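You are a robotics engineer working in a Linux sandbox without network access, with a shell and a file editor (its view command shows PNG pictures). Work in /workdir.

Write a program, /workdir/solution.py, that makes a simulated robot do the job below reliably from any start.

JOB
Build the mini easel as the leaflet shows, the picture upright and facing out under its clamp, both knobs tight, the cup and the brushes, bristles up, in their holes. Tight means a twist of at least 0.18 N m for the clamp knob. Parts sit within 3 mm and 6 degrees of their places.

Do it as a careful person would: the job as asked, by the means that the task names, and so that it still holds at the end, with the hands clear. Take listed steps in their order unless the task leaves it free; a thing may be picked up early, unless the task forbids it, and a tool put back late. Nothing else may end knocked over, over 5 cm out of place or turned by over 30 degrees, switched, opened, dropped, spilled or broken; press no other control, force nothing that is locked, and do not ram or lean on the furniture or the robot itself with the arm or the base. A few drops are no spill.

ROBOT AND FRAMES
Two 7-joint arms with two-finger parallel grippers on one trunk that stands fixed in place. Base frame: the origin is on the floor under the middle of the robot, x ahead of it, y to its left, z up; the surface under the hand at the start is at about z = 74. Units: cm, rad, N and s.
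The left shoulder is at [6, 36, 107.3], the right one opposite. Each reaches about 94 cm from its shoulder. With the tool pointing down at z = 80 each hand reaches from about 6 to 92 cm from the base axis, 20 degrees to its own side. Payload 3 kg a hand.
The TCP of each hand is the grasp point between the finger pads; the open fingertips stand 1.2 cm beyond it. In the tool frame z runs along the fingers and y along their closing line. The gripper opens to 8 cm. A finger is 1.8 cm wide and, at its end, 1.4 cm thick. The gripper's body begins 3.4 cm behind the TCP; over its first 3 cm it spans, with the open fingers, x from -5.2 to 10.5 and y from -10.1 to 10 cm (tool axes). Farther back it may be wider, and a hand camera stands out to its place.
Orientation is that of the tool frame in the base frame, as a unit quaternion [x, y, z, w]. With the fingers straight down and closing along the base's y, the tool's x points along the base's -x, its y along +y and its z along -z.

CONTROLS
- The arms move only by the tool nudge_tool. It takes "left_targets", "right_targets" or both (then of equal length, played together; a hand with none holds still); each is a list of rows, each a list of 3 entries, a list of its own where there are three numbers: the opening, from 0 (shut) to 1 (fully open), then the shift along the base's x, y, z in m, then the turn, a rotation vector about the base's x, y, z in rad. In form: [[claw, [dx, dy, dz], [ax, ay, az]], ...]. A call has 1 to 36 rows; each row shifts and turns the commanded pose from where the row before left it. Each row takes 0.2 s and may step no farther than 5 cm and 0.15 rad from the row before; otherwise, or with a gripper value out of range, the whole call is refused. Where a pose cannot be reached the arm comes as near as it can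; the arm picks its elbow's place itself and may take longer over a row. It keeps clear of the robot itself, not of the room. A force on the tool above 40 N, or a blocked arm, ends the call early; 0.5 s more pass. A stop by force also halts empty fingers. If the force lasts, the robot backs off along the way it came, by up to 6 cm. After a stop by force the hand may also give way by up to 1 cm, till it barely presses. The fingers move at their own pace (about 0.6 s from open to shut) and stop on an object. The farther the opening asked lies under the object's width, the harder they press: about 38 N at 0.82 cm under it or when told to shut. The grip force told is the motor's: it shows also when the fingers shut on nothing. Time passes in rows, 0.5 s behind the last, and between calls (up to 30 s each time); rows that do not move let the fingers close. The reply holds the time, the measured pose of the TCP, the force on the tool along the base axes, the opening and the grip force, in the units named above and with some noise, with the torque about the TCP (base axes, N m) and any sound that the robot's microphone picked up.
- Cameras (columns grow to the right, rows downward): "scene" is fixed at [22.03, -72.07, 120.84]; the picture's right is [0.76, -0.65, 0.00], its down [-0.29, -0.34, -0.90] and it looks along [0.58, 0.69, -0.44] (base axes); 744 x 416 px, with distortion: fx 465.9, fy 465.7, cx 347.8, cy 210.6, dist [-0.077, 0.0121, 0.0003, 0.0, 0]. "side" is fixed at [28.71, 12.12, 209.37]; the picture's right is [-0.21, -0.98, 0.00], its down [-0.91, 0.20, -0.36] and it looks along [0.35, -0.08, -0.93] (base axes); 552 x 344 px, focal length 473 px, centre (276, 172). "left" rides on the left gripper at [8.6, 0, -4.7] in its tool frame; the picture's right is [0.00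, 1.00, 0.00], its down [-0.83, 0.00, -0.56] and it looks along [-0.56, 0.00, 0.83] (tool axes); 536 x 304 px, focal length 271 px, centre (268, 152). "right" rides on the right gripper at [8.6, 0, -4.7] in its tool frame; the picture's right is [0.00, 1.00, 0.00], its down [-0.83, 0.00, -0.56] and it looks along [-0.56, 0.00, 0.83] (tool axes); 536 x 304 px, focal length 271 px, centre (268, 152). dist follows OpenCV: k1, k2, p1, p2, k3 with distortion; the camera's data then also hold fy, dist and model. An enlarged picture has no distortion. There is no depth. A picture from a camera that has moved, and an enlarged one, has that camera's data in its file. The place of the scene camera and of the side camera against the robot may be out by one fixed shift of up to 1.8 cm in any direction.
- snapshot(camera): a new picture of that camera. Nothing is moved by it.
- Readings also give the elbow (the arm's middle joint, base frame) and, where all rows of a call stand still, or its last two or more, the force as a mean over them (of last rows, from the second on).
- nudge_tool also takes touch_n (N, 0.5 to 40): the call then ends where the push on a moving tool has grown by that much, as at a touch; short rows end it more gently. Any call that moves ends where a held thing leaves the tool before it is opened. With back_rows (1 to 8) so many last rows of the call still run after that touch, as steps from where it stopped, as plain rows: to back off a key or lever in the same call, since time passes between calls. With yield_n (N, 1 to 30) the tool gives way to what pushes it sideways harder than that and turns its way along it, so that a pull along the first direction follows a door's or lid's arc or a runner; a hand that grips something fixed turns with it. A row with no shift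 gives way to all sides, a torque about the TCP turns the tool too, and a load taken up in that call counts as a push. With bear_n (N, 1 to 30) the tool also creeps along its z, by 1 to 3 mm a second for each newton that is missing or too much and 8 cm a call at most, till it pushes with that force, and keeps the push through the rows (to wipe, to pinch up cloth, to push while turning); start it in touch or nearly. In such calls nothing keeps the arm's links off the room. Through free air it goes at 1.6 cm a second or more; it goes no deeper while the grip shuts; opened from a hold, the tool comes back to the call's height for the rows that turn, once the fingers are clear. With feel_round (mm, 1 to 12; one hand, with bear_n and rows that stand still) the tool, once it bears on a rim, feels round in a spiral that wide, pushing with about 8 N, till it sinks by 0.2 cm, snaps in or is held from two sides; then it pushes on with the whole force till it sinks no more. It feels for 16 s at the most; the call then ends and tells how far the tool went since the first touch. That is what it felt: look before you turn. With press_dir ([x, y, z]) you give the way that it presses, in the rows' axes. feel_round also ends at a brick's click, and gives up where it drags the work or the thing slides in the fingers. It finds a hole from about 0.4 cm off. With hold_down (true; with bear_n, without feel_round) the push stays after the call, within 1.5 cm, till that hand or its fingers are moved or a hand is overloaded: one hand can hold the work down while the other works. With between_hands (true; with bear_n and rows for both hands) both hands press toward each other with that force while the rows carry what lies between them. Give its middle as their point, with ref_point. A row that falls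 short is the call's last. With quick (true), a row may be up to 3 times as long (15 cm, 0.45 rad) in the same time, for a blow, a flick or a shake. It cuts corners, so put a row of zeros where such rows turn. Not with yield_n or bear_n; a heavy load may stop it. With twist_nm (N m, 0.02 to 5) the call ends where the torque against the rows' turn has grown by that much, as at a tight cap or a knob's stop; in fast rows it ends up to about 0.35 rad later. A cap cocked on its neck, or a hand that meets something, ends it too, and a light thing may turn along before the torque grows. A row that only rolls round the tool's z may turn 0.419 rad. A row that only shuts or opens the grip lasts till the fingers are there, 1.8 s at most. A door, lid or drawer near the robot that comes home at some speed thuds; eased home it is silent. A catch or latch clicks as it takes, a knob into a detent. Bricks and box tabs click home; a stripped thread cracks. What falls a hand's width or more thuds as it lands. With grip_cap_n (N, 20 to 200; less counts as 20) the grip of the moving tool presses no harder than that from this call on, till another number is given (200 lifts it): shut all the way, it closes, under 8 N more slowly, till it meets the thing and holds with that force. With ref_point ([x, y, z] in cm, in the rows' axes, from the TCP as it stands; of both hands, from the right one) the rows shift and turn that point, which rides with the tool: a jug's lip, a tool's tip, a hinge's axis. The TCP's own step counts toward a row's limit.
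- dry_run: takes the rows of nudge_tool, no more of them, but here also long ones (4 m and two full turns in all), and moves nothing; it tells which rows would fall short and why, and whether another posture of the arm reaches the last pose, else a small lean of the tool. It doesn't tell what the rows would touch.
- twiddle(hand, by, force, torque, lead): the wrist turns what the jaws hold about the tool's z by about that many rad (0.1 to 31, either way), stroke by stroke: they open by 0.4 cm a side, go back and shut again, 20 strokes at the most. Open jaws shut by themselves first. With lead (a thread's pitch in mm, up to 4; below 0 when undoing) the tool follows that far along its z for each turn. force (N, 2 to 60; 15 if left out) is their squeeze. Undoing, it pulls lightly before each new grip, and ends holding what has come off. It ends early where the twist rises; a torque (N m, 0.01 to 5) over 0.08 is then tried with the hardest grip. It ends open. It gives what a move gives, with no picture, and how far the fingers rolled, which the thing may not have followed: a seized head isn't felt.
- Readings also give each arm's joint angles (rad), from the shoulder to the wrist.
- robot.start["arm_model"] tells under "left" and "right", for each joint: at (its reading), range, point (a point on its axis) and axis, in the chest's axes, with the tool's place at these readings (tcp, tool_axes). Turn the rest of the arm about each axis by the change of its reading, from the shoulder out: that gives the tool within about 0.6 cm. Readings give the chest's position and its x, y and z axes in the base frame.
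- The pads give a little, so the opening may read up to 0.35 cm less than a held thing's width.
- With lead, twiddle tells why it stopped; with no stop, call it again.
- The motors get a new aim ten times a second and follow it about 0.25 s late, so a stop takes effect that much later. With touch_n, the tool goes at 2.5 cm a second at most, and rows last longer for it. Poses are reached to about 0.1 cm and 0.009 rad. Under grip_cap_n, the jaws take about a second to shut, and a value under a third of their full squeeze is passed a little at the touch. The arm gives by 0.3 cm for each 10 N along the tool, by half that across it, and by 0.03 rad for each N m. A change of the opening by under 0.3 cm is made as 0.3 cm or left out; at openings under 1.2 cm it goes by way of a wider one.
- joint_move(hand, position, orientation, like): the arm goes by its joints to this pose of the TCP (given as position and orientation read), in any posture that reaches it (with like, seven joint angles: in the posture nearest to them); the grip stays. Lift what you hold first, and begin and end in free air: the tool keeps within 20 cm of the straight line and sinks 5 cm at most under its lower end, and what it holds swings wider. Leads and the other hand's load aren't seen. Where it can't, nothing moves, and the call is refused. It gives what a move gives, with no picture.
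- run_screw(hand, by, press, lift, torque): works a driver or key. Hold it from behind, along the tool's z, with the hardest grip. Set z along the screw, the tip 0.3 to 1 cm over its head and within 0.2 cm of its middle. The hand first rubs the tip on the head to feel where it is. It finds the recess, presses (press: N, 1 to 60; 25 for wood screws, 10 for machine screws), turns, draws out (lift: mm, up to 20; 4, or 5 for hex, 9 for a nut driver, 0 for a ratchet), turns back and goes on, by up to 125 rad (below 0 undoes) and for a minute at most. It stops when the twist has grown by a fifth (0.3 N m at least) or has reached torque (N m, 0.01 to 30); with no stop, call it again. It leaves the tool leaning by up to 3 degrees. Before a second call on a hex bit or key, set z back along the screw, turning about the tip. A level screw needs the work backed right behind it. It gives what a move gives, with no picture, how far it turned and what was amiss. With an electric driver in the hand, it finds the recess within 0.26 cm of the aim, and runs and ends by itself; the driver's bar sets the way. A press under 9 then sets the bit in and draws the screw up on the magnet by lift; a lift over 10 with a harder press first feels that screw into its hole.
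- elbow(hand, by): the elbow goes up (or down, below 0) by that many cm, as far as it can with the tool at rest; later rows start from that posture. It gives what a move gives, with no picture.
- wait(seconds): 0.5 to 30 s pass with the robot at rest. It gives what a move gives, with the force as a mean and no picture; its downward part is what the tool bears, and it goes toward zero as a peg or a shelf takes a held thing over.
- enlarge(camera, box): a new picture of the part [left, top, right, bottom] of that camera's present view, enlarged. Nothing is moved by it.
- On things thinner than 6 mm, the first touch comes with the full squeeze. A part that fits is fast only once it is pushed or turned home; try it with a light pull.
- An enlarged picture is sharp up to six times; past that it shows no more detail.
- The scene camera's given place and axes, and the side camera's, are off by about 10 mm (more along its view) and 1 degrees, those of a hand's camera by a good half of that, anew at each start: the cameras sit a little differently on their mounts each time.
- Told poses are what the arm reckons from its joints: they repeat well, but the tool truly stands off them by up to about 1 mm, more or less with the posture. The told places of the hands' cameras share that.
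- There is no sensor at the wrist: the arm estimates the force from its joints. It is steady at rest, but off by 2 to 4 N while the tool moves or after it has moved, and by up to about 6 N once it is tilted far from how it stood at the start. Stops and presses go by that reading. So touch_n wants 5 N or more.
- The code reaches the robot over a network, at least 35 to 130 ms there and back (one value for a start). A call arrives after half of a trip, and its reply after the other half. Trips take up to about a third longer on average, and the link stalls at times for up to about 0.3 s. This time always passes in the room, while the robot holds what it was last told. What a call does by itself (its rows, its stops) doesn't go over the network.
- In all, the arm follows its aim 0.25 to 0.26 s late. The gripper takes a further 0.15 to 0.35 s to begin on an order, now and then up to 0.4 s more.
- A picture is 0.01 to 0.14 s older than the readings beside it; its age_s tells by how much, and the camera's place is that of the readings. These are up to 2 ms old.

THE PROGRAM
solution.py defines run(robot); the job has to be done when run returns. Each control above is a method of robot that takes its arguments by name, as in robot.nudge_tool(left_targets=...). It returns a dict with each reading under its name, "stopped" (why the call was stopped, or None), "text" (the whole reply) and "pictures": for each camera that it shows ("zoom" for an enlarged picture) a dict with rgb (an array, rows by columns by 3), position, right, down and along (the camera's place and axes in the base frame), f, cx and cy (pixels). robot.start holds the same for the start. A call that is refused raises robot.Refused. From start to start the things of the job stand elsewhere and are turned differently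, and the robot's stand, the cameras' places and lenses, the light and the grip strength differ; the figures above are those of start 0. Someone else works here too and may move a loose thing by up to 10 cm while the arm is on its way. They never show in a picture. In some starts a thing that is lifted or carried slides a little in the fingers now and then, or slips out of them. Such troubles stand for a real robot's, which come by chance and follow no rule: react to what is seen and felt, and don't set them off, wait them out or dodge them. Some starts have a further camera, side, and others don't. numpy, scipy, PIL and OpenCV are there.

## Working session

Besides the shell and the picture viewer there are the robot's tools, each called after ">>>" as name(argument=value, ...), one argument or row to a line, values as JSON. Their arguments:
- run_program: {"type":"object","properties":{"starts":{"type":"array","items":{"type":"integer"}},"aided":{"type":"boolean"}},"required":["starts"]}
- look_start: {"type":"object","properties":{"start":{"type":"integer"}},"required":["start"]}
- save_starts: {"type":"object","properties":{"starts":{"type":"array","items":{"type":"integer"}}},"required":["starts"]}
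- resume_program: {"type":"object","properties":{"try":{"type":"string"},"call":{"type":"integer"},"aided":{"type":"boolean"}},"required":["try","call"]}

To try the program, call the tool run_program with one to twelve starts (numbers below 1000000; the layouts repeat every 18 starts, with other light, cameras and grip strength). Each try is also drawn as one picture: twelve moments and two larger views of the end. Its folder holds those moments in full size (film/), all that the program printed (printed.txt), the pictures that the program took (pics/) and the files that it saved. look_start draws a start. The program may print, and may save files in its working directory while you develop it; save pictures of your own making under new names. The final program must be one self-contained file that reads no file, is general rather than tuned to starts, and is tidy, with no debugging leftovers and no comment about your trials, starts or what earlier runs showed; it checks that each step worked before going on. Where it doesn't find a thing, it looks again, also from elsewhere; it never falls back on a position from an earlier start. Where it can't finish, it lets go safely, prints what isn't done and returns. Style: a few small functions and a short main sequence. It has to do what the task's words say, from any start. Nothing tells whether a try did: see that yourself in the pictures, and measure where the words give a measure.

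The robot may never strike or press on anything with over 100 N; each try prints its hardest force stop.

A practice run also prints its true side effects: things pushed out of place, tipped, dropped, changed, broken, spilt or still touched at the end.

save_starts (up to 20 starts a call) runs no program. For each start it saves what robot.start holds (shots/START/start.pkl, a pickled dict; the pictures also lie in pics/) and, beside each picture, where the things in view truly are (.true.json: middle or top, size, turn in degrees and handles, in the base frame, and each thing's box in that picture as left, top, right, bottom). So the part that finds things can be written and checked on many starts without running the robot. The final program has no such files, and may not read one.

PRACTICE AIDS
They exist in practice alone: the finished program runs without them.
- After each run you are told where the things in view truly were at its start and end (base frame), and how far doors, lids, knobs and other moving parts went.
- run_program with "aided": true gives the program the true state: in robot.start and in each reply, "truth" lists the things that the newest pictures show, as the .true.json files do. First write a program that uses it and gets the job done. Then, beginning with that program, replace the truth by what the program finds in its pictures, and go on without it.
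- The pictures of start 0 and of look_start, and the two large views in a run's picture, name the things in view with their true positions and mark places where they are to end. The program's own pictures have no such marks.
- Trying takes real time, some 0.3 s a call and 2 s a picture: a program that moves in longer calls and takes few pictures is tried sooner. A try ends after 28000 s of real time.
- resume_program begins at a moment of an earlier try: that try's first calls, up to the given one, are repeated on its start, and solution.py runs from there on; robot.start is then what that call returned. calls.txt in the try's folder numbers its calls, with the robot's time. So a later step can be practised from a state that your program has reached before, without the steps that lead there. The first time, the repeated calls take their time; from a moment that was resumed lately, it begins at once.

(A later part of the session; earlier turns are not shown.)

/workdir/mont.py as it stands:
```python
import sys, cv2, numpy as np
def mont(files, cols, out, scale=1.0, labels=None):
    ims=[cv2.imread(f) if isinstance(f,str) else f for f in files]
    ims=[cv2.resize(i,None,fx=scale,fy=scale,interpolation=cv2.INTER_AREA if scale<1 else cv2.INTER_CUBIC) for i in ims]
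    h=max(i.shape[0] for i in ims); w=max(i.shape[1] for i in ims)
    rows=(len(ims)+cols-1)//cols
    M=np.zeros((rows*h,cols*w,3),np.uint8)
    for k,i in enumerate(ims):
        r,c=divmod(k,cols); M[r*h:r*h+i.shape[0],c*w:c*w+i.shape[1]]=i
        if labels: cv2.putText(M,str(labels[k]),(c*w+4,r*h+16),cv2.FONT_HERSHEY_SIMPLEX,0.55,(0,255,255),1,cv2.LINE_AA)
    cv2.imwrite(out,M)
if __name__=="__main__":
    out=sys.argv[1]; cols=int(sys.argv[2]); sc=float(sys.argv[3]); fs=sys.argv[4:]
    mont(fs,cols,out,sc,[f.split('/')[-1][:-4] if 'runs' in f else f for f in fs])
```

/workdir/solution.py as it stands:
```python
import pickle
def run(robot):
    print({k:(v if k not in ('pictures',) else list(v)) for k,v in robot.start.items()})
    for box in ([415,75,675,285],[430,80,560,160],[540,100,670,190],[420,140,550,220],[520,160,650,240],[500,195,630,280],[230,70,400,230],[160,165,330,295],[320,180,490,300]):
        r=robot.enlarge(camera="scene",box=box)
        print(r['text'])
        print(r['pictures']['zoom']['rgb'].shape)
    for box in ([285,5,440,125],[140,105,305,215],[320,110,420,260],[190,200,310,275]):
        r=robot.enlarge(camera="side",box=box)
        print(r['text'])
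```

View /workdir/view/a.png

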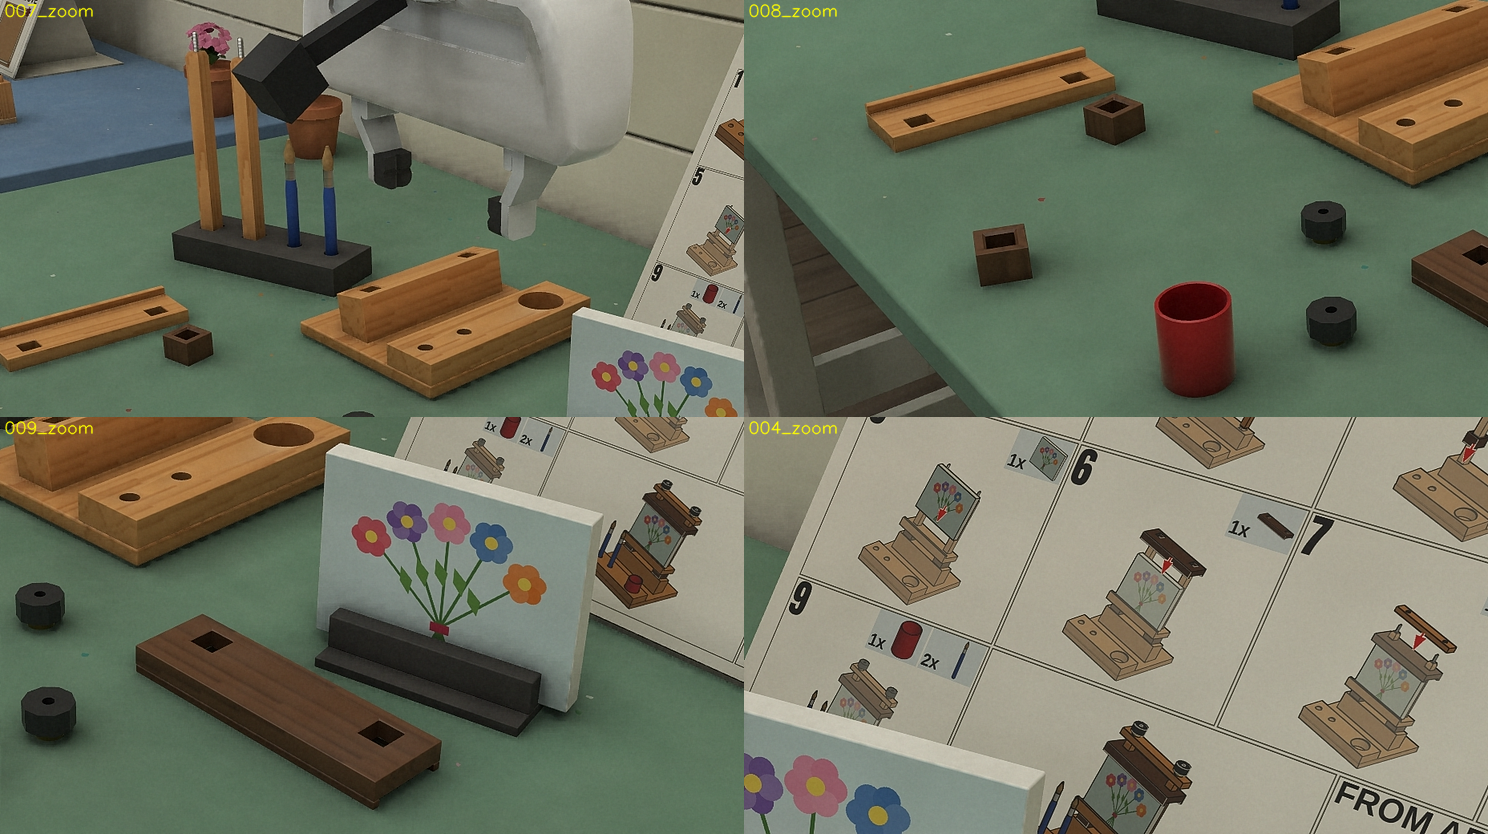

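View /workdir/view/b.png

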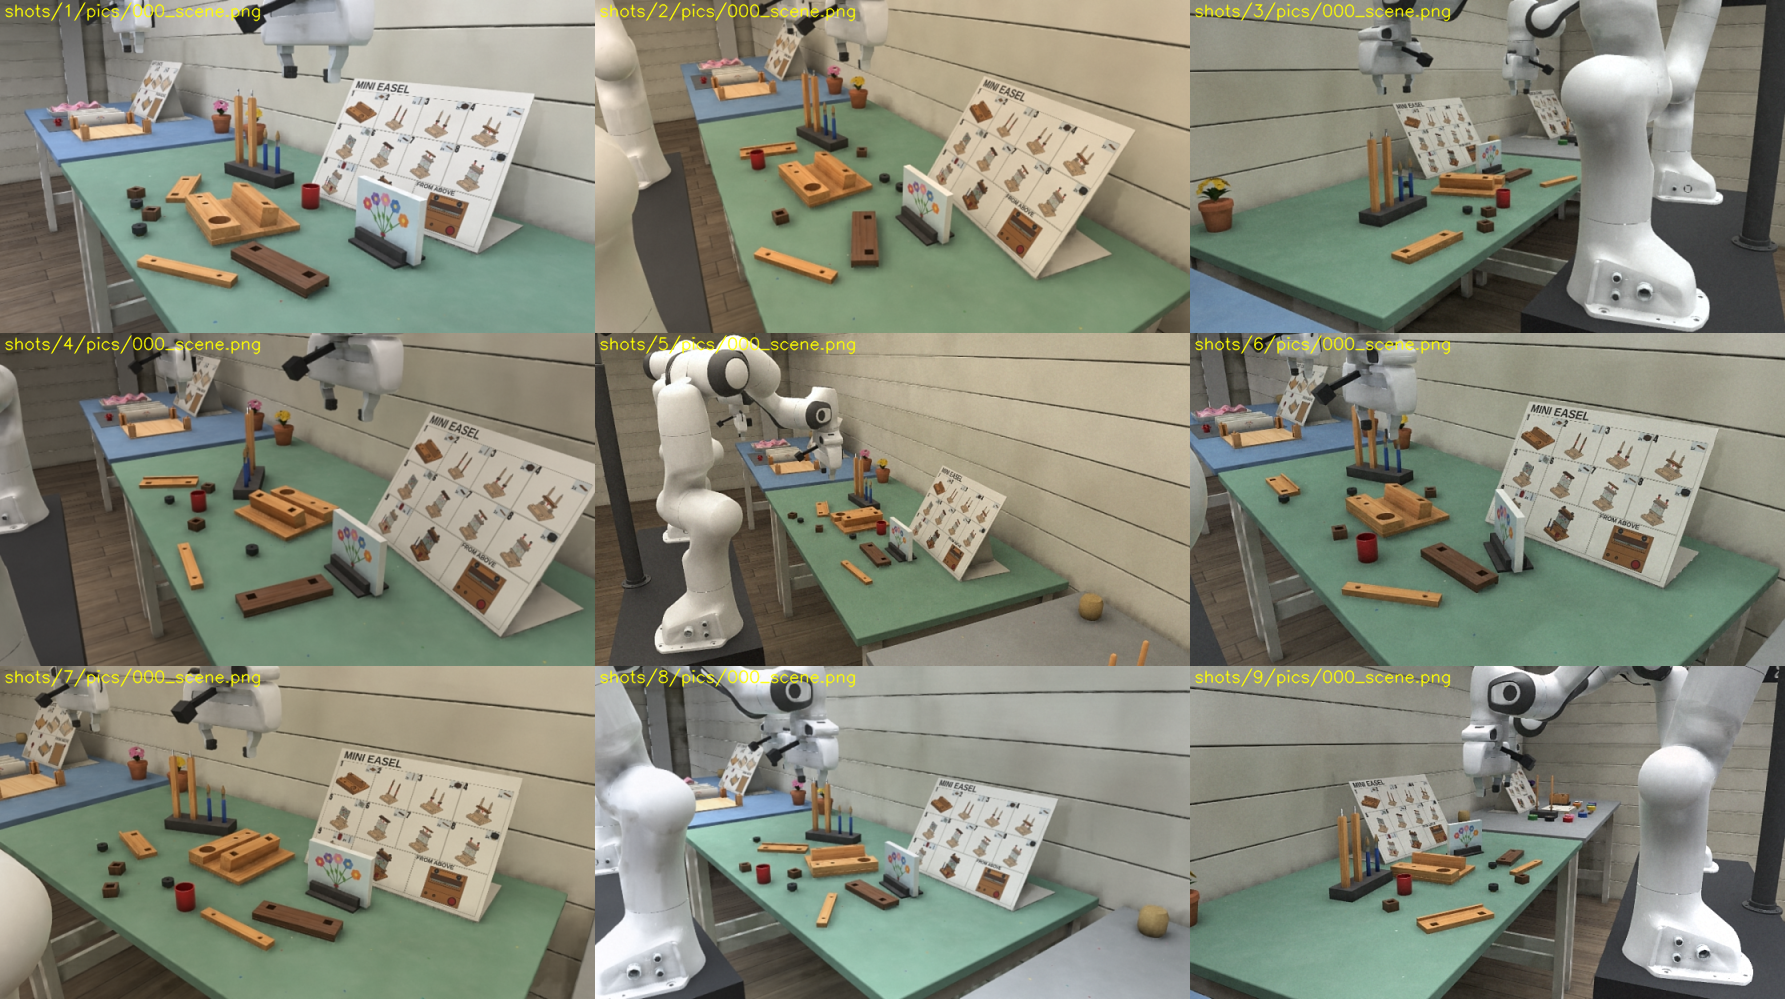

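```bash
cd /workdir
cat > lib0.py <<'EOF'
import numpy as np, cv2, pickle, time
from scipy.spatial.transform import Rotation as Rot
CAM_P=np.array([8.6,0,-4.7])
def unit(v): v=np.asarray(v,float); return v/np.linalg.norm(v)
def rz(a): return Rot.from_rotvec([0,0,a]).as_matrix()
def ry(a): return Rot.from_rotvec([0,a,0]).as_matrix()
def rx(a): return Rot.from_rotvec([a,0,0]).as_matrix()
DOWN=np.diag([-1.,1,-1])
CAM_R=np.array([[0,1,0],[-0.8263,0,-0.5633],[-0.5633,0,0.8263]]).T
class Bot:
    def __init__(s,robot):
        s.r=robot; s.last=robot.start; s.claw={'left':1.0,'right':1.0}; s.log=[]
    def pose(s,h):
        return np.array(s.last[h+'_position']), Rot.from_quat(s.last[h+'_orientation']).as_matrix()
    def take(s,rep):
        if 'left_position' in rep: s.last=rep
        return rep
    def move(s,h,p=None,R=None,claw=None,step=3.0,astep=0.12,**kw):
        p0,R0=s.pose(h)
        p=p0 if p is None else np.asarray(p,float); R=R0 if R is None else R
        if claw is not None: s.claw[h]=claw
        d=p-p0; w=Rot.from_matrix(R@R0.T).as_rotvec()
        n=max(1,int(np.ceil(max(np.linalg.norm(d)/step,np.linalg.norm(w)/astep))))
        rows=[[s.claw[h],list(d/n/100),list(w/n)]]*n
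        while rows:
            rep=s.take(s.r.nudge_tool(**{h+'_targets':rows[:36]},**kw)); rows=rows[36:]
            if rep['stopped']: print('STOP',rep['stopped']); break
        p1,R1=s.pose(h)
        print(h,'err',np.round(p1-p,2),np.round(Rot.from_matrix(R1@R.T).as_rotvec(),4),s.last[h+'_joint angles'],s.last[h+'_ft_force'])
        return rep
    def look(s,h,target,dist,yaw,pitch):
        R=rz(yaw)@ry(pitch)@DOWN
        al=R@CAM_R[:,2]
        p=np.asarray(target)-al*dist-R@CAM_P
        return s.move(h,p,R)
    def shot(s,h,box=None,tag=''):
        rep=s.r.snapshot(camera=h) if box is None else s.r.enlarge(camera=h,box=[float(b) for b in box])
        s.take(rep)
        pic=list(rep['pictures'].values())[0]
        pic=dict(pic); pic['hand']=h; pic['tag']=tag
        if h in ('left','right'): pic['tool']=s.pose(h); pic['q']=s.last[h+'_joint angles']
        pic['truth']=rep.get('truth')
        s.log.append(pic)
        return rep
    def zoom(s,h,k,tag='',c=(268,152)):
        return s.shot(h,[c[0]-268/k,c[1]-152/k,c[0]+268/k,c[1]+152/k],tag)
    def save(s):
        pickle.dump(s.log,open('log.pkl','wb'))
EOF
cat > e1.py <<'EOF'
def run(robot):
    b=Bot(robot)
    T={}
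    for t in robot.start['truth']: T.setdefault(t['name'],[]).append(t)
    print(T)
    t0=time.time()
    rep=b.move('left',[45,40,110]); print(rep['text']); print({k:v for k,v in rep.items() if k not in('text','pictures','truth')}, list(rep['pictures']))
    c=np.array(T['easel base'][0]['centre'])
    first=True
    for yaw,pitch,d in [(0,0.5,32),(0,0,32),(0,-0.4,34),(0.8,0,32),(1.57,0,32),(1.57,-0.5,34),(1.57,0.55,32),(2.4,0,32),(0.8,0.4,32),(-0.8,0,32)]:
        b.look('right',c,d,yaw,pitch)
        rep=b.zoom('right',1.4,'base')
        if first:
            print(rep['text']); print({k:v for k,v in rep.items() if k not in('text','pictures','truth')}, {k:v for k,v in rep['pictures']['zoom'].items() if k!='rgb'}); 
            rep=b.shot('right');print(rep['text'])
            first=False
    print(robot.dry_run(right_targets=[[1,[0.5,0,0],[0,0,0]]]))
    print(robot.dry_run(right_targets=[[1,[0.05,0,0],[0,0,-3.0]]]))
    print(robot.dry_run(right_targets=[[1,[0.05,0,0],[0,0,0]]]))
    b.save()
    print('real',time.time()-t0)
EOF
cat lib0.py e1.py > solution.py
```

```text
(no output)
```

>>> run_program(
  starts=[1],
  aided=true,
)

```text
start 1: the program ran to its end; ended at 25 s after 25 calls; force stops 0; side effects: none; picture: runs/003_start1/film.png
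truly, at the start (base frame, cm): easel base middle [63.1, -3.7, 76.7], turned -99.0 degrees; easel post middle [80.0, 26.8, 85.7], turned -79.0 degrees; spacer block middle [49.6, 21.6, 75.1], turned -61.0 degrees; stubby brush middle [81.9, 16.5, 81.1], turned -79.0 degrees; easel post middle [81.0, 21.4, 85.7], turned -79.0 degrees; spacer block middle [48.4, 6.7, 75.1], turned -40.0 degrees; stubby brush middle [82.8, 12.0, 81.1], turned -79.0 degrees; canvas ledge middle [61.0, 20.0, 74.9], turned 56.0 degrees; posy canvas middle [77.4, -29.9, 80.1], turned -95.0 degrees; canvas clamp middle [57.7, -25.8, 74.8], turned -80.0 degrees; top rail middle [45.4, -18.6, 74.6], turned -56.0 degrees; dipping cup middle [79.8, -5.5, 76.4], turned -71.0 degrees; clamp knob middle [47.5, 14.3, 74.9], turned 139.0 degrees; clamp knob middle [43.9, 0.1, 74.9], turned -143.0 degrees; canvas holder middle [77.4, -29.9, 75.3], turned -95.0 degrees; easel leaflet middle [96.2, -18.4, 87.3], turned -84.0 degrees
truly, at the end (base frame, cm): easel base middle [63.1, -3.7, 76.7], turned -99.0 degrees; easel post middle [80.0, 26.8, 85.7], turned -79.0 degrees; spacer block middle [49.6, 21.6, 75.1], turned -61.0 degrees; stubby brush middle [81.9, 16.5, 81.1], turned -79.0 degrees; easel post middle [81.0, 21.4, 85.7], turned -79.0 degrees; spacer block middle [48.4, 6.7, 75.1], turned -40.0 degrees; stubby brush middle [82.8, 12.0, 81.1], turned -79.0 degrees; canvas ledge middle [61.0, 20.0, 74.9], turned 56.0 degrees; posy canvas middle [77.4, -29.9, 80.1], turned -95.0 degrees; canvas clamp middle [57.7, -25.8, 74.8], turned -80.0 degrees; top rail middle [45.4, -18.6, 74.6], turned -56.0 degrees; dipping cup middle [79.8, -5.5, 76.4], turned -71.0 degrees; clamp knob middle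 [47.5, 14.3, 74.9], turned 139.0 degrees; clamp knob middle [43.9, 0.1, 74.9], turned -143.0 degrees; parts holder middle [81.4, 19.4, 75.5], turned -79.0 degrees
size': [2.8, 2.8, 1.9], 'yaw': 139.0, 'tilt': 0, 'foot_top_z': [74.0, 75.9]}, {'name': 'clamp knob', 'centre': [43.9, 0.1, 74.9], 'size': [2.8, 2.8, 1.9], 'yaw': -143.0, 'tilt': 0, 'foot_top_z': [74.0, 75.9]}, {'name': 'parts holder', 'centre': [81.4, 19.4, 75.5], 'size': [20.0, 7.0, 3.0], 'yaw': -79.0, 'tilt': 0, 'foot_top_z': [74.0, 77.0]}], 'pictures': {}}
{'stopped': None, 'text': 'every row is in reach', 'every row is in reach': '', 'truth': [{'name': 'easel base', 'centre': [63.1, -3.7, 76.7], 'size': [20.0, 17.5, 5.4], 'yaw': -99.0, 'tilt': 0, 'foot_top_z': [74.0, 79.4]}, {'name': 'easel post', 'centre': [80.0, 26.8, 85.7], 'size': [1.6, 1.6, 22.7], 'yaw': -79.0, 'tilt': 0, 'foot_top_z': [74.4, 97.1]}, {'name': 'spacer block', 'centre': [49.6, 21.6, 75.1], 'size': [3.0, 3.0, 2.2], 'yaw': -61.0, 'tilt': 0, 'foot_top_z': [74.0, 76.2]}, {'name': 'stubby brush', 'centre': [81.9, 16.5, 81.1], 'size': [1.2, 1.2, 13.5], 'yaw': -79.0, 'tilt': 0, 'foot_top_z': [74.4, 87.9]}, {'name': 'easel post', 'centre': [81.0, 21.4, 85.7], 'size': [1.6, 1.6, 22.7], 'yaw': -79.0, 'tilt': 0, 'foot_top_z': [74.4, 97.1]}, {'name': 'spacer block', 'centre': [48.4, 6.7, 75.1], 'size': [3.0, 3.0, 2.2], 'yaw': -40.0, 'tilt': 0, 'foot_top_z': [74.0, 76.2]}, {'name': 'stubby brush', 'centre': [82.8, 12.0, 81.1], 'size': [1.2, 1.2, 13.5], 'yaw': -79.0, 'tilt': 0, 'foot_top_z': [74.4, 87.9]}, {'name': 'canvas ledge', 'centre': [61.0, 20.0, 74.9], 'size': [17.0, 5.2, 1.9], 'yaw': 56.0, 'tilt': 0, 'foot_top_z': [74.0, 75.9]}, {'name': 'posy canvas', 'centre': [77.4, -29.9, 80.1], 'size': [15.0, 1.6, 11.0], 'yaw': -95.0, 'tilt': 0, 'foot_top_z':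 [74.6, 85.6]}, {'name': 'canvas clamp', 'centre': [57.7, -25.8, 74.8], 'size': [17.0, 5.1, 1.7], 'yaw': -80.0, 'tilt': 0, 'foot_top_z': [74.0, 75.7]}, {'name': 'top rail', 'centre': [45.4, -18.6, 74.6], 'size': [17.0, 2.4, 1.2], 'yaw': -56.0, 'tilt': 0, 'foot_top_z': [74.0, 75.2]}, {'name': 'dipping cup', 'centre': [79.8, -5.5, 76.4], 'size': [4.0, 4.0, 4.8], 'yaw': -71.0, 'tilt': 0, 'foot_top_z': [74.0, 78.8]}, {'name': 'clamp knob', 'centre': [47.5, 14.3, 74.9], 'size': [2.8, 2.8, 1.9], 'yaw': 139.0, 'tilt': 0, 'foot_top_z': [74.0, 75.9]}, {'name': 'clamp knob', 'centre': [43.9, 0.1, 74.9], 'size': [2.8, 2.8, 1.9], 'yaw': -143.0, 'tilt': 0, 'foot_top_z': [74.0, 75.9]}, {'name': 'parts holder', 'centre': [81.4, 19.4, 75.5], 'size': [20.0, 7.0, 3.0], 'yaw': -79.0, 'tilt': 0, 'foot_top_z': [74.0, 77.0]}], 'pictures': {}}
real 11.520897626876831
```

```bash
cd /workdir; R=runs/003_start1; ls $R $R/pics | head -60 | tr '\n' ' '; tail -n +2 $R/printed.txt | cut -c1-420 | grep -v '^left_\|^right_' ; python3 mont.py view/a.png 3 1 $R/pics/*zoom.png
```

```text
runs/003_start1: calls.txt film film.png log.pkl pics printed.txt solution.py  runs/003_start1/pics: 000_left.json 000_left.png 000_right.json 000_right.png 000_scene.json 000_scene.png 000_side.json 000_side.png 003_zoom.json 003_zoom.png 004_right.json 004_right.png 007_zoom.json 007_zoom.png 009_zoom.json 009_zoom.png 011_zoom.json 011_zoom.png 014_zoom.json 014_zoom.png 016_zoom.json 016_zoom.png 018_zoom.json 018_zoom.png 021_zoom.json 021_zoom.png 023_zoom.json 023_zoom.png 026_zoom.json 026_zoom.png left err [-0.02 -0.01 -0.02] [-0.002  0.    -0.   ] [-0.051, -0.506, -0.049, 2.499, -0.023, 1.145, -0.084] [2.0, -0.7, 0.1]
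t: 1.6
left joints allow a turn about the tool's z of: [4.538, -3.142]
chest position: [0.02, -0.03, 107.29]
chest axes: [[1.0, 0.0001, -0.0003], [-0.0001, 1.0, 0.0001], [0.0003, -0.0001, 1.0]]
{'stopped': None, 't': 1.6, 'left_position': [44.98, 39.99, 109.98], 'left_orientation': [0.001, 1.0, -0.001, 0.001], 'left_ft_force': [2.0, -0.7, 0.1], 'left_torque': [0.0, 0.19, 0.02], 'left_gripper_width': 8.01, 'left_gripper_force': 0.0, 'left_joint angles': [-0.051, -0.506, -0.049, 2.499, -0.023, 1.145, -0.084], 'left_elbow': [-2.1, 36.0, 138.91], 'right_position': [60.83, -29.02, 104.83], 'right_orientation': [
right err [-0.11 -0.07  0.11] [-0.0019 -0.0008  0.0005] [0.335, 0.848, 0.18, 0.937, 0.091, 1.812, 0.489] [-1.4, -0.3, 2.6]
1.40 times; it has an f, cx and cy of its own
{'stopped': None, '1.40 times; it has an f, cx and cy of its own': ''} {'position': array([ 59.88,  -3.66, 108.79]), 'right': array([-2.e-04,  1.e+00, -2.e-03]), 'down': array([9.952e-01, 4.000e-04, 9.820e-02]), 'along': array([ 0.0982, -0.002 , -0.9952]), 'f': 379.1, 'cx': 268.0, 'cy': 152.0, 'age_s': 0.137}
taken
right err [ 0.1  -0.04  0.01] [0.006 0.    0.004] [0.414, 0.182, 0.185, 2.073, -0.037, 0.885, 0.614] [-0.6, -0.5, 0.9]
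right err [-0.07  0.06 -0.1 ] [-0.0008 -0.007  -0.0063] [0.51, -0.005, 0.19, 2.532, -0.733, 0.393, 1.358] [1.2, 0.1, 0.2]
right err [ 0.03 -0.05  0.06] [-0.0031  0.0074  0.0011] [0.356, 0.157, 0.115, 2.101, -0.024, 0.892, -0.318] [-0.9, 0.7, 1.0]
right err [0.01 0.06 0.01] [ 0.0014 -0.0042  0.0036] [0.236, 0.29, 0.155, 1.92, -0.056, 0.932, -1.154] [0.2, -2.8, 0.4]
right err [ 0.03  0.08 -0.01] [-0.0025 -0.002  -0.0026] [-0.136, 0.312, 0.251, 2.11, 0.62, 0.771, -1.927] [-0.4, -1.5, 1.5]
right err [ 0.06 -0.11  0.1 ] [ 0.0018  0.0018 -0.0085] [0.623, 0.698, 0.087, 1.216, -0.463, 1.611, -0.789] [1.1, 0.8, 1.5]
right err [ 0.02  0.05 -0.07] [0.     0.     0.0095] [0.134, 0.539, 0.307, 1.56, -0.178, 1.07, -1.922] [0.3, -0.3, 2.2]
right err [-0.1  -0.05 -0.17] [-0.0023 -0.0015 -0.0074] [0.504, 0.661, 0.059, 1.237, -0.131, 1.632, -0.215] [-0.9, -1.6, 1.3]
right err [0.1  0.05 0.03] [-0.0018  0.0008 -0.0011] [0.789, 0.363, -0.145, 1.81, 0.061, 0.976, 1.421] [1.4, 0.0, 2.2]
{'stopped': None, 'text': 'right hand would fall short: row 1 (row 1: the arm is stretched; short by 31.1 cm and 0.0 rad; no clear posture reaches the last pose from here)', 'right hand would fall short': 'row 1 (row 1: the arm is stretched; short by 31.1 cm and 0.0 rad; no clear posture reaches the last pose from here)', 'truth': [{'name': 'easel base', 'centre': [63.1, -3.7, 76.7], 'size': [20.0, 17.5, 5.4], 'yaw':
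{'stopped': None, 'text': 'right hand would fall short: row 1 (row 1: joint 7 at its end (1 is at the shoulder); short by 2.9 cm and 1.71 rad; another posture of the arm reaches the last pose)', 'right hand would fall short': 'row 1 (row 1: joint 7 at its end (1 is at the shoulder); short by 2.9 cm and 1.71 rad; another posture of the arm reaches the last pose)', 'truth': [{'name': 'easel base', 'centre': [63.1, -3.7
{'stopped': None, 'text': 'every row is in reach', 'every row is in reach': '', 'truth': [{'name': 'easel base', 'centre': [63.1, -3.7, 76.7], 'size': [20.0, 17.5, 5.4], 'yaw': -99.0, 'tilt': 0, 'foot_top_z': [74.0, 79.4]}, {'name': 'easel post', 'centre': [80.0, 26.8, 85.7], 'size': [1.6, 1.6, 22.7], 'yaw': -79.0, 'tilt': 0, 'foot_top_z': [74.4, 97.1]}, {'name': 'spacer block', 'centre': [49.6, 21.6, 75.1], 'size': 
real 11.520897626876831
```

View /workdir/view/a.png

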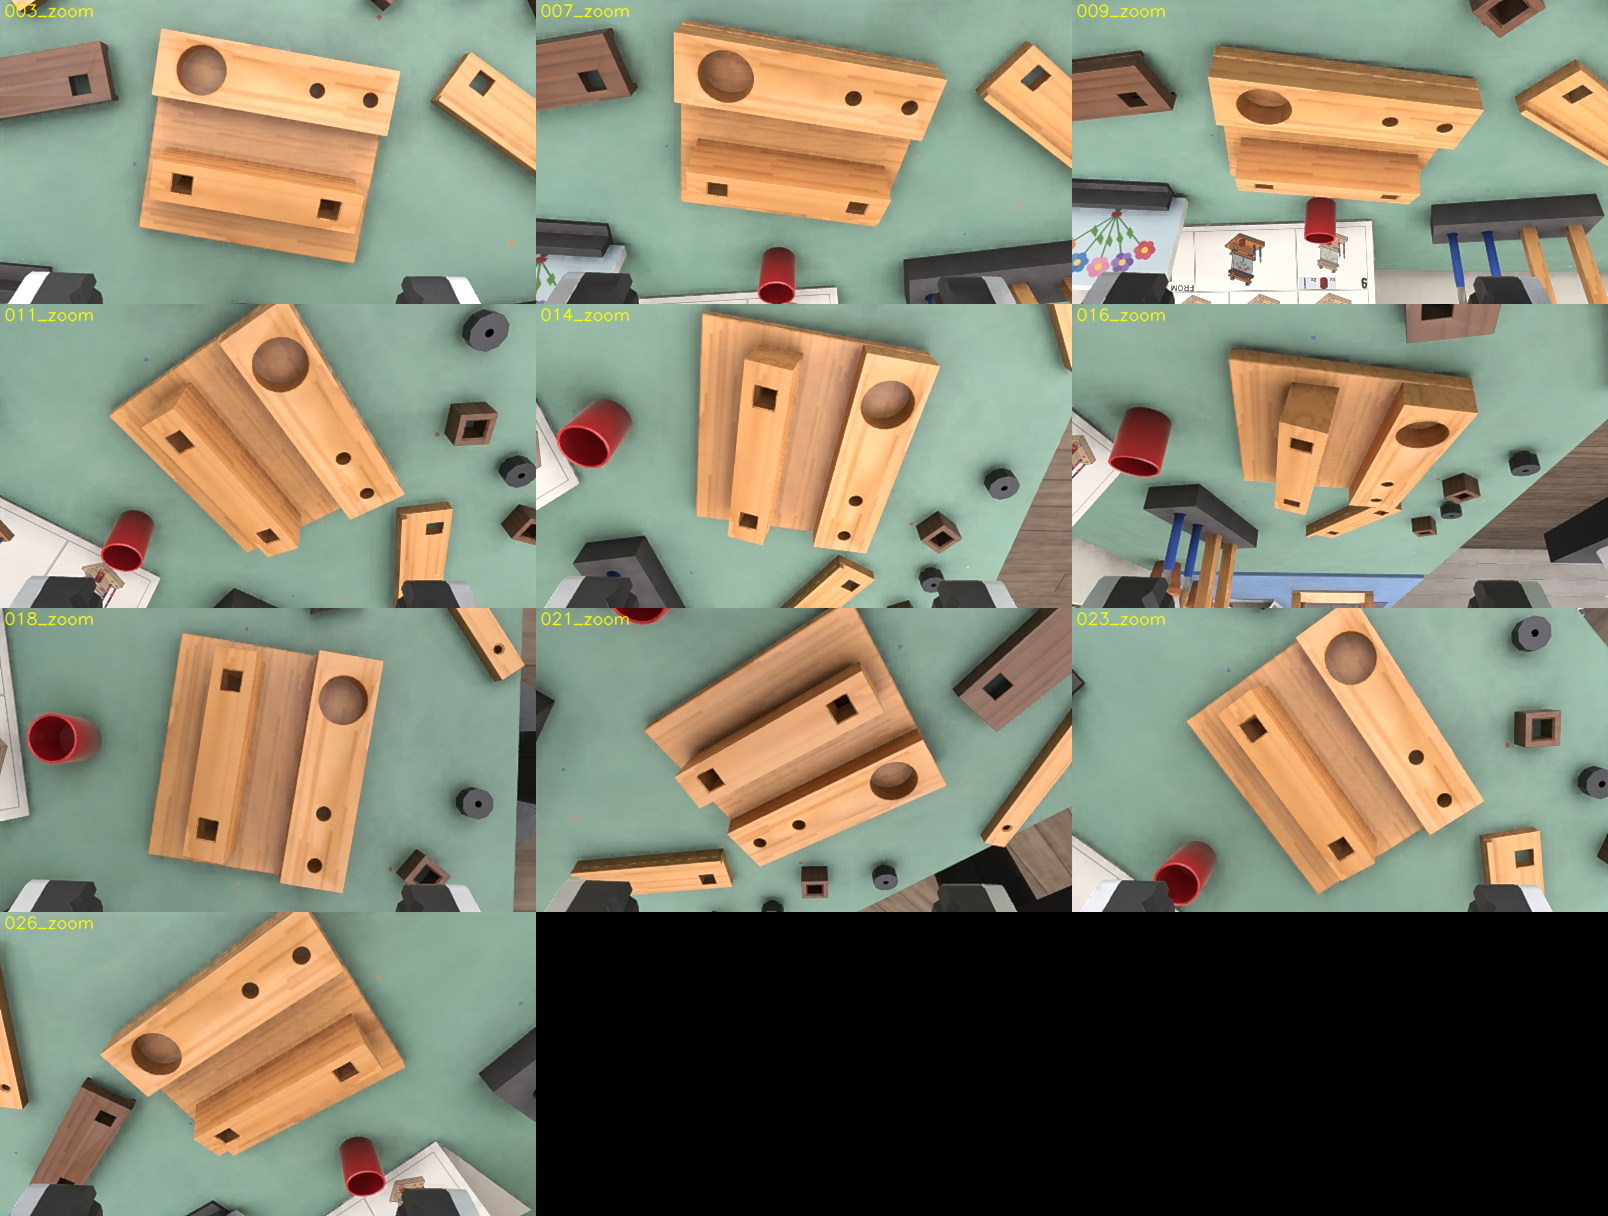

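```bash
cd /workdir; cat >> lib0.py <<'EOF'
def zoom_at(b,h,P,rad,tag=''):
    p,R=b.pose(h); C=p+R@CAM_P; Rc=R@CAM_R
    v=Rc.T@(np.asarray(P)-C); u=270.8*v[0]/v[2]+268; w=270.8*v[1]/v[2]+152
    hh=min(152,max(152/6,270.8*rad/v[2])); ww=hh*536/304
    u=np.clip(u,ww,536-ww); w=np.clip(w,hh,304-hh)
    return b.shot(h,[u-ww,w-hh,u+ww,w+hh],tag)
EOF
cat > e2.py <<'EOF'
def run(robot):
    b=Bot(robot)
    T={}
    for t in robot.start['truth']: T.setdefault(t['name'],[]).append(t)
    C=lambda n,i=0: np.array(T[n][i]['centre'])
    A=lambda n,i=0: np.radians(T[n][i]['yaw'])
    def ax(n,s,i=0): return C(n,i)+s*rz(A(n,i))[:,0]
    b.move('right',[45,-40,110])
    def tour(h,items,views):
        for tgt,yaw,pitch,d in views:
            b.look(h,tgt,d,yaw,pitch)
            for tag,P,rad in items: zoom_at(b,h,P,rad,tag)
    c=C('spacer block',1)
    tour('left',[('spacer',c,2.6),('knob',C('clamp knob',0),2.2),('knob',C('clamp knob',1),2.2)],[(c,0,0.5,24),(c,0,-0.2,26),(c,-1.2,-0.4,26),(c,1.0,0,24)])
    c=C('canvas ledge')
    tour('left',[('ledge',c,9),('ledge',ax('canvas ledge',5.5),3.5),('ledge',ax('canvas ledge',-5.5),3.5)],[(c,-0.6,0.45,26),(c,0.9,-0.3,28),(c,-0.6,-0.3,28),(c,-2,0,28)])
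    c=C('easel post',1)
    it=[('post',c+[0,0,10],2.5),('post',c+[0,0,-8.7],3),('brush',C('stubby brush',0)+[0,-2,3],5),('brush',C('stubby brush',0)+[0,0,-4],2.5),('holder',c+[0,-2,0],14)]
    tour('left',it,[(c+[0,0,3],0,-0.45,38),(c+[0,0,3],-0.9,-0.3,38),(c+[0,0,3],0.6,-0.3,38),(c+[0,0,3],0,0.3,34)])
    b.move('left',[45,40,115],DOWN)
    c=C('canvas clamp')
    tour('right',[('clamp',c,9),('clamp',ax('canvas clamp',6.5),3.5),('clamp',ax('canvas clamp',-6.5),3.5),('rail',C('top rail'),9),('rail',ax('top rail',5.5),2)],[(c,0.2,0.45,28),(c,0.2,-0.3,30),(c,1.7,-0.45,30),(c,-1.2,-0.3,30)])
    c=C('posy canvas')
    tour('right',[('canvas',c,9),('cup',C('dipping cup'),3.5)],[(c,0,-0.3,34),(c,1.2,-0.2,34),(c,0,0.35,30),(c,-1.2,-0.2,34)])
    c=C('easel base'); Rb=rz(A('easel base'))
    it=[('base',c+Rb@[5.5,4.5,2.5],3),('base',c+Rb@[-5.5,4.5,2.5],3),('base',c+Rb@[5.8,-5.5,0.5],3.5),('base',c+Rb@[-5.8,-5.5,0.5],3.5)]
    tour('right',it,[(c,0,0.5,30),(c,0,-0.3,32),(c,1.4,-0.5,32),(c,1.4,0.3,30)])
    b.save()
EOF
cat lib0.py e2.py > solution.py
```

```text
(no output)
```

>>> run_program(
  starts=[1],
  aided=true,
)

```text
start 1: the program ran to its end; ended at 83 s after 114 calls; force stops 0; side effects: none; picture: runs/004_start1/film.png
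truly, at the start (base frame, cm): easel base middle [63.1, -3.7, 76.7], turned -99.0 degrees; easel post middle [80.0, 26.8, 85.7], turned -79.0 degrees; spacer block middle [49.6, 21.6, 75.1], turned -61.0 degrees; stubby brush middle [81.9, 16.5, 81.1], turned -79.0 degrees; easel post middle [81.0, 21.4, 85.7], turned -79.0 degrees; spacer block middle [48.4, 6.7, 75.1], turned -40.0 degrees; stubby brush middle [82.8, 12.0, 81.1], turned -79.0 degrees; canvas ledge middle [61.0, 20.0, 74.9], turned 56.0 degrees; posy canvas middle [77.4, -29.9, 80.1], turned -95.0 degrees; canvas clamp middle [57.7, -25.8, 74.8], turned -80.0 degrees; top rail middle [45.4, -18.6, 74.6], turned -56.0 degrees; dipping cup middle [79.8, -5.5, 76.4], turned -71.0 degrees; clamp knob middle [47.5, 14.3, 74.9], turned 139.0 degrees; clamp knob middle [43.9, 0.1, 74.9], turned -143.0 degrees; canvas holder middle [77.4, -29.9, 75.3], turned -95.0 degrees; easel leaflet middle [96.2, -18.4, 87.3], turned -84.0 degrees
truly, at the end (base frame, cm): easel base middle [63.1, -3.7, 76.7], turned -99.0 degrees; easel post middle [80.0, 26.8, 85.7], turned -79.0 degrees; spacer block middle [49.6, 21.6, 75.1], turned -61.0 degrees; stubby brush middle [81.9, 16.5, 81.1], turned -79.0 degrees; easel post middle [81.0, 21.4, 85.7], turned -79.0 degrees; spacer block middle [48.4, 6.7, 75.1], turned -40.0 degrees; stubby brush middle [82.8, 12.0, 81.1], turned -79.0 degrees; canvas ledge middle [61.0, 20.0, 74.9], turned 56.0 degrees; posy canvas middle [77.4, -29.9, 80.1], turned -95.0 degrees; canvas clamp middle [57.7, -25.8, 74.8], turned -80.0 degrees; top rail middle [45.4, -18.6, 74.6], turned -56.0 degrees; dipping cup middle [79.8, -5.5, 76.4], turned -71.0 degrees; clamp knob middle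 [47.5, 14.3, 74.9], turned 139.0 degrees; clamp knob middle [43.9, 0.1, 74.9], turned -143.0 degrees; canvas holder middle [77.4, -29.9, 75.3], turned -95.0 degrees; easel leaflet middle [96.2, -18.4, 87.3], turned -84.0 degrees
1.4, -0.272] [-0.6, -0.8, 0.5]
left err [ 0.12 -0.06  0.06] [ 0.0033 -0.0061 -0.0021] [0.908, 0.234, -0.358, 2.274, -0.375, 0.644, 1.759] [1.4, 0.0, 0.6]
left err [ 0.04 -0.07  0.06] [0.0038 0.0047 0.0007] [0.546, -0.016, -0.307, 2.688, 0.473, 0.215, -0.81] [0.6, -2.0, 0.1]
left err [-0.05  0.12 -0.01] [-0.0012 -0.0055 -0.0011] [0.483, 0.3, -0.335, 2.07, 0.14, 0.787, -1.937] [0.7, 0.5, -0.8]
left err [-0.03 -0.01 -0.09] [-0.0043 -0.006   0.0011] [0.45, -0.192, -0.168, 2.435, -0.33, 0.476, 0.543] [0.7, -1.0, -1.0]
left err [-0.13 -0.05  0.03] [ 0.0045 -0.0011 -0.0032] [0.428, 0.138, -0.529, 1.88, 0.377, 1.005, -1.176] [0.1, -2.0, 0.0]
left err [0.06 0.08 0.07] [-0.0036 -0.      0.0079] [0.934, 0.199, -0.49, 1.803, -0.194, 1.023, 1.157] [1.0, 0.6, 0.4]
left err [-2.81 -2.32 -0.83] [ 0.0355 -0.1173  0.1141] [0.36, 0.857, -0.349, 0.604, 0.286, 1.888, 0.286] [1.4, -0.6, 0.4]
left err [ 0.09 -0.06  0.05] [-0.002  0.     0.006] [0.456, -0.593, -0.456, 2.377, -0.257, 1.318, 0.14] [1.1, 0.2, 0.2]
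right err [-0.01 -0.04  0.13] [-0.0028 -0.0023  0.0021] [0.141, 0.389, 0.061, 1.822, -0.026, 1.381, 0.012] [-1.5, -1.2, 2.6]
right err [-0.1  -0.02 -0.04] [0.0057 0.     0.0034] [0.168, -0.241, 0.044, 2.946, 0.093, 0.134, -0.08] [-0.2, -0.4, 0.4]
right err [-0.04  0.08  0.01] [-0.0016  0.0052 -0.0002] [0.438, 0.421, -0.693, 2.091, 0.796, 1.073, -2.452] [-1.4, -0.7, -0.2]
right err [ 0.15  0.05 -0.01] [-0.0026  0.005  -0.0021] [1.869, 0.841, -1.374, 2.234, 0.691, 0.904, 1.265] [-2.3, -0.2, 1.8]
right err [-0.05  0.09 -0.  ] [-0.0006  0.0088  0.004 ] [1.714, 0.197, -1.585, 2.382, 0.328, 0.492, -0.113] [-1.1, -1.2, 0.9]
right err [-0.03 -0.07 -0.09] [ 0.0058 -0.0024 -0.0011] [0.515, 0.525, -0.815, 1.691, 0.648, 1.129, -1.723] [-2.4, 0.0, 1.5]
right err [-0.    0.16  0.22] [-0.0082 -0.0062 -0.0006] [0.354, 1.082, -0.808, 0.623, 0.656, 1.939, -0.087] [-0.8, 0.6, 2.7]
right err [ 0.   -0.13 -0.11] [ 0.0075 -0.0038  0.0057] [1.222, 0.932, -1.253, 1.534, 0.723, 1.244, 1.119] [1.0, -0.7, 1.5]
right err [ 0.05 -0.05 -0.01] [-0.0034  0.0011  0.0029] [0.789, 0.993, -0.745, 0.902, 0.719, 1.915, 0.229] [0.2, 0.8, 1.0]
right err [-0.02  0.1  -0.02] [ 0.0105 -0.001  -0.0025] [2.155, 0.431, -1.415, 2.428, 0.501, 0.464, 0.375] [-0.4, 0.9, 1.5]
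right err [-0.04  0.09  0.08] [-0.0012 -0.0011  0.0039] [0.902, 0.312, -0.752, 2.231, 1.058, 0.801, -2.026] [0.8, -0.9, 1.8]
right err [ 0.02 -0.06 -0.1 ] [-0.004  -0.0062  0.0042] [1.269, 0.689, -0.913, 1.593, 0.288, 1.276, -1.079] [-0.8, 0.5, -0.1]
```

```bash
cd /workdir; cat > showlog.py <<'EOF'
import sys,pickle,cv2
from mont import mont
L=pickle.load(open(sys.argv[1],'rb')); out=sys.argv[2]; cols=int(sys.argv[3]); sc=float(sys.argv[4]); tags=sys.argv[5:]
I=[(i,p) for i,p in enumerate(L) if not tags or p['tag'] in tags or str(i) in tags]
mont([p['rgb'][...,::-1].copy() for i,p in I],cols,out,sc,[f"{i} {p['tag']}" for i,p in I])
EOF
python3 showlog.py runs/004_start1/log.pkl view/a.png 3 1 spacer knob; python3 showlog.py runs/004_start1/log.pkl view/b.png 3 1 ledge;  python3 showlog.py runs/004_start1/log.pkl view/c.png 5 0.7 post brush holder
```

```text
(no output)
```

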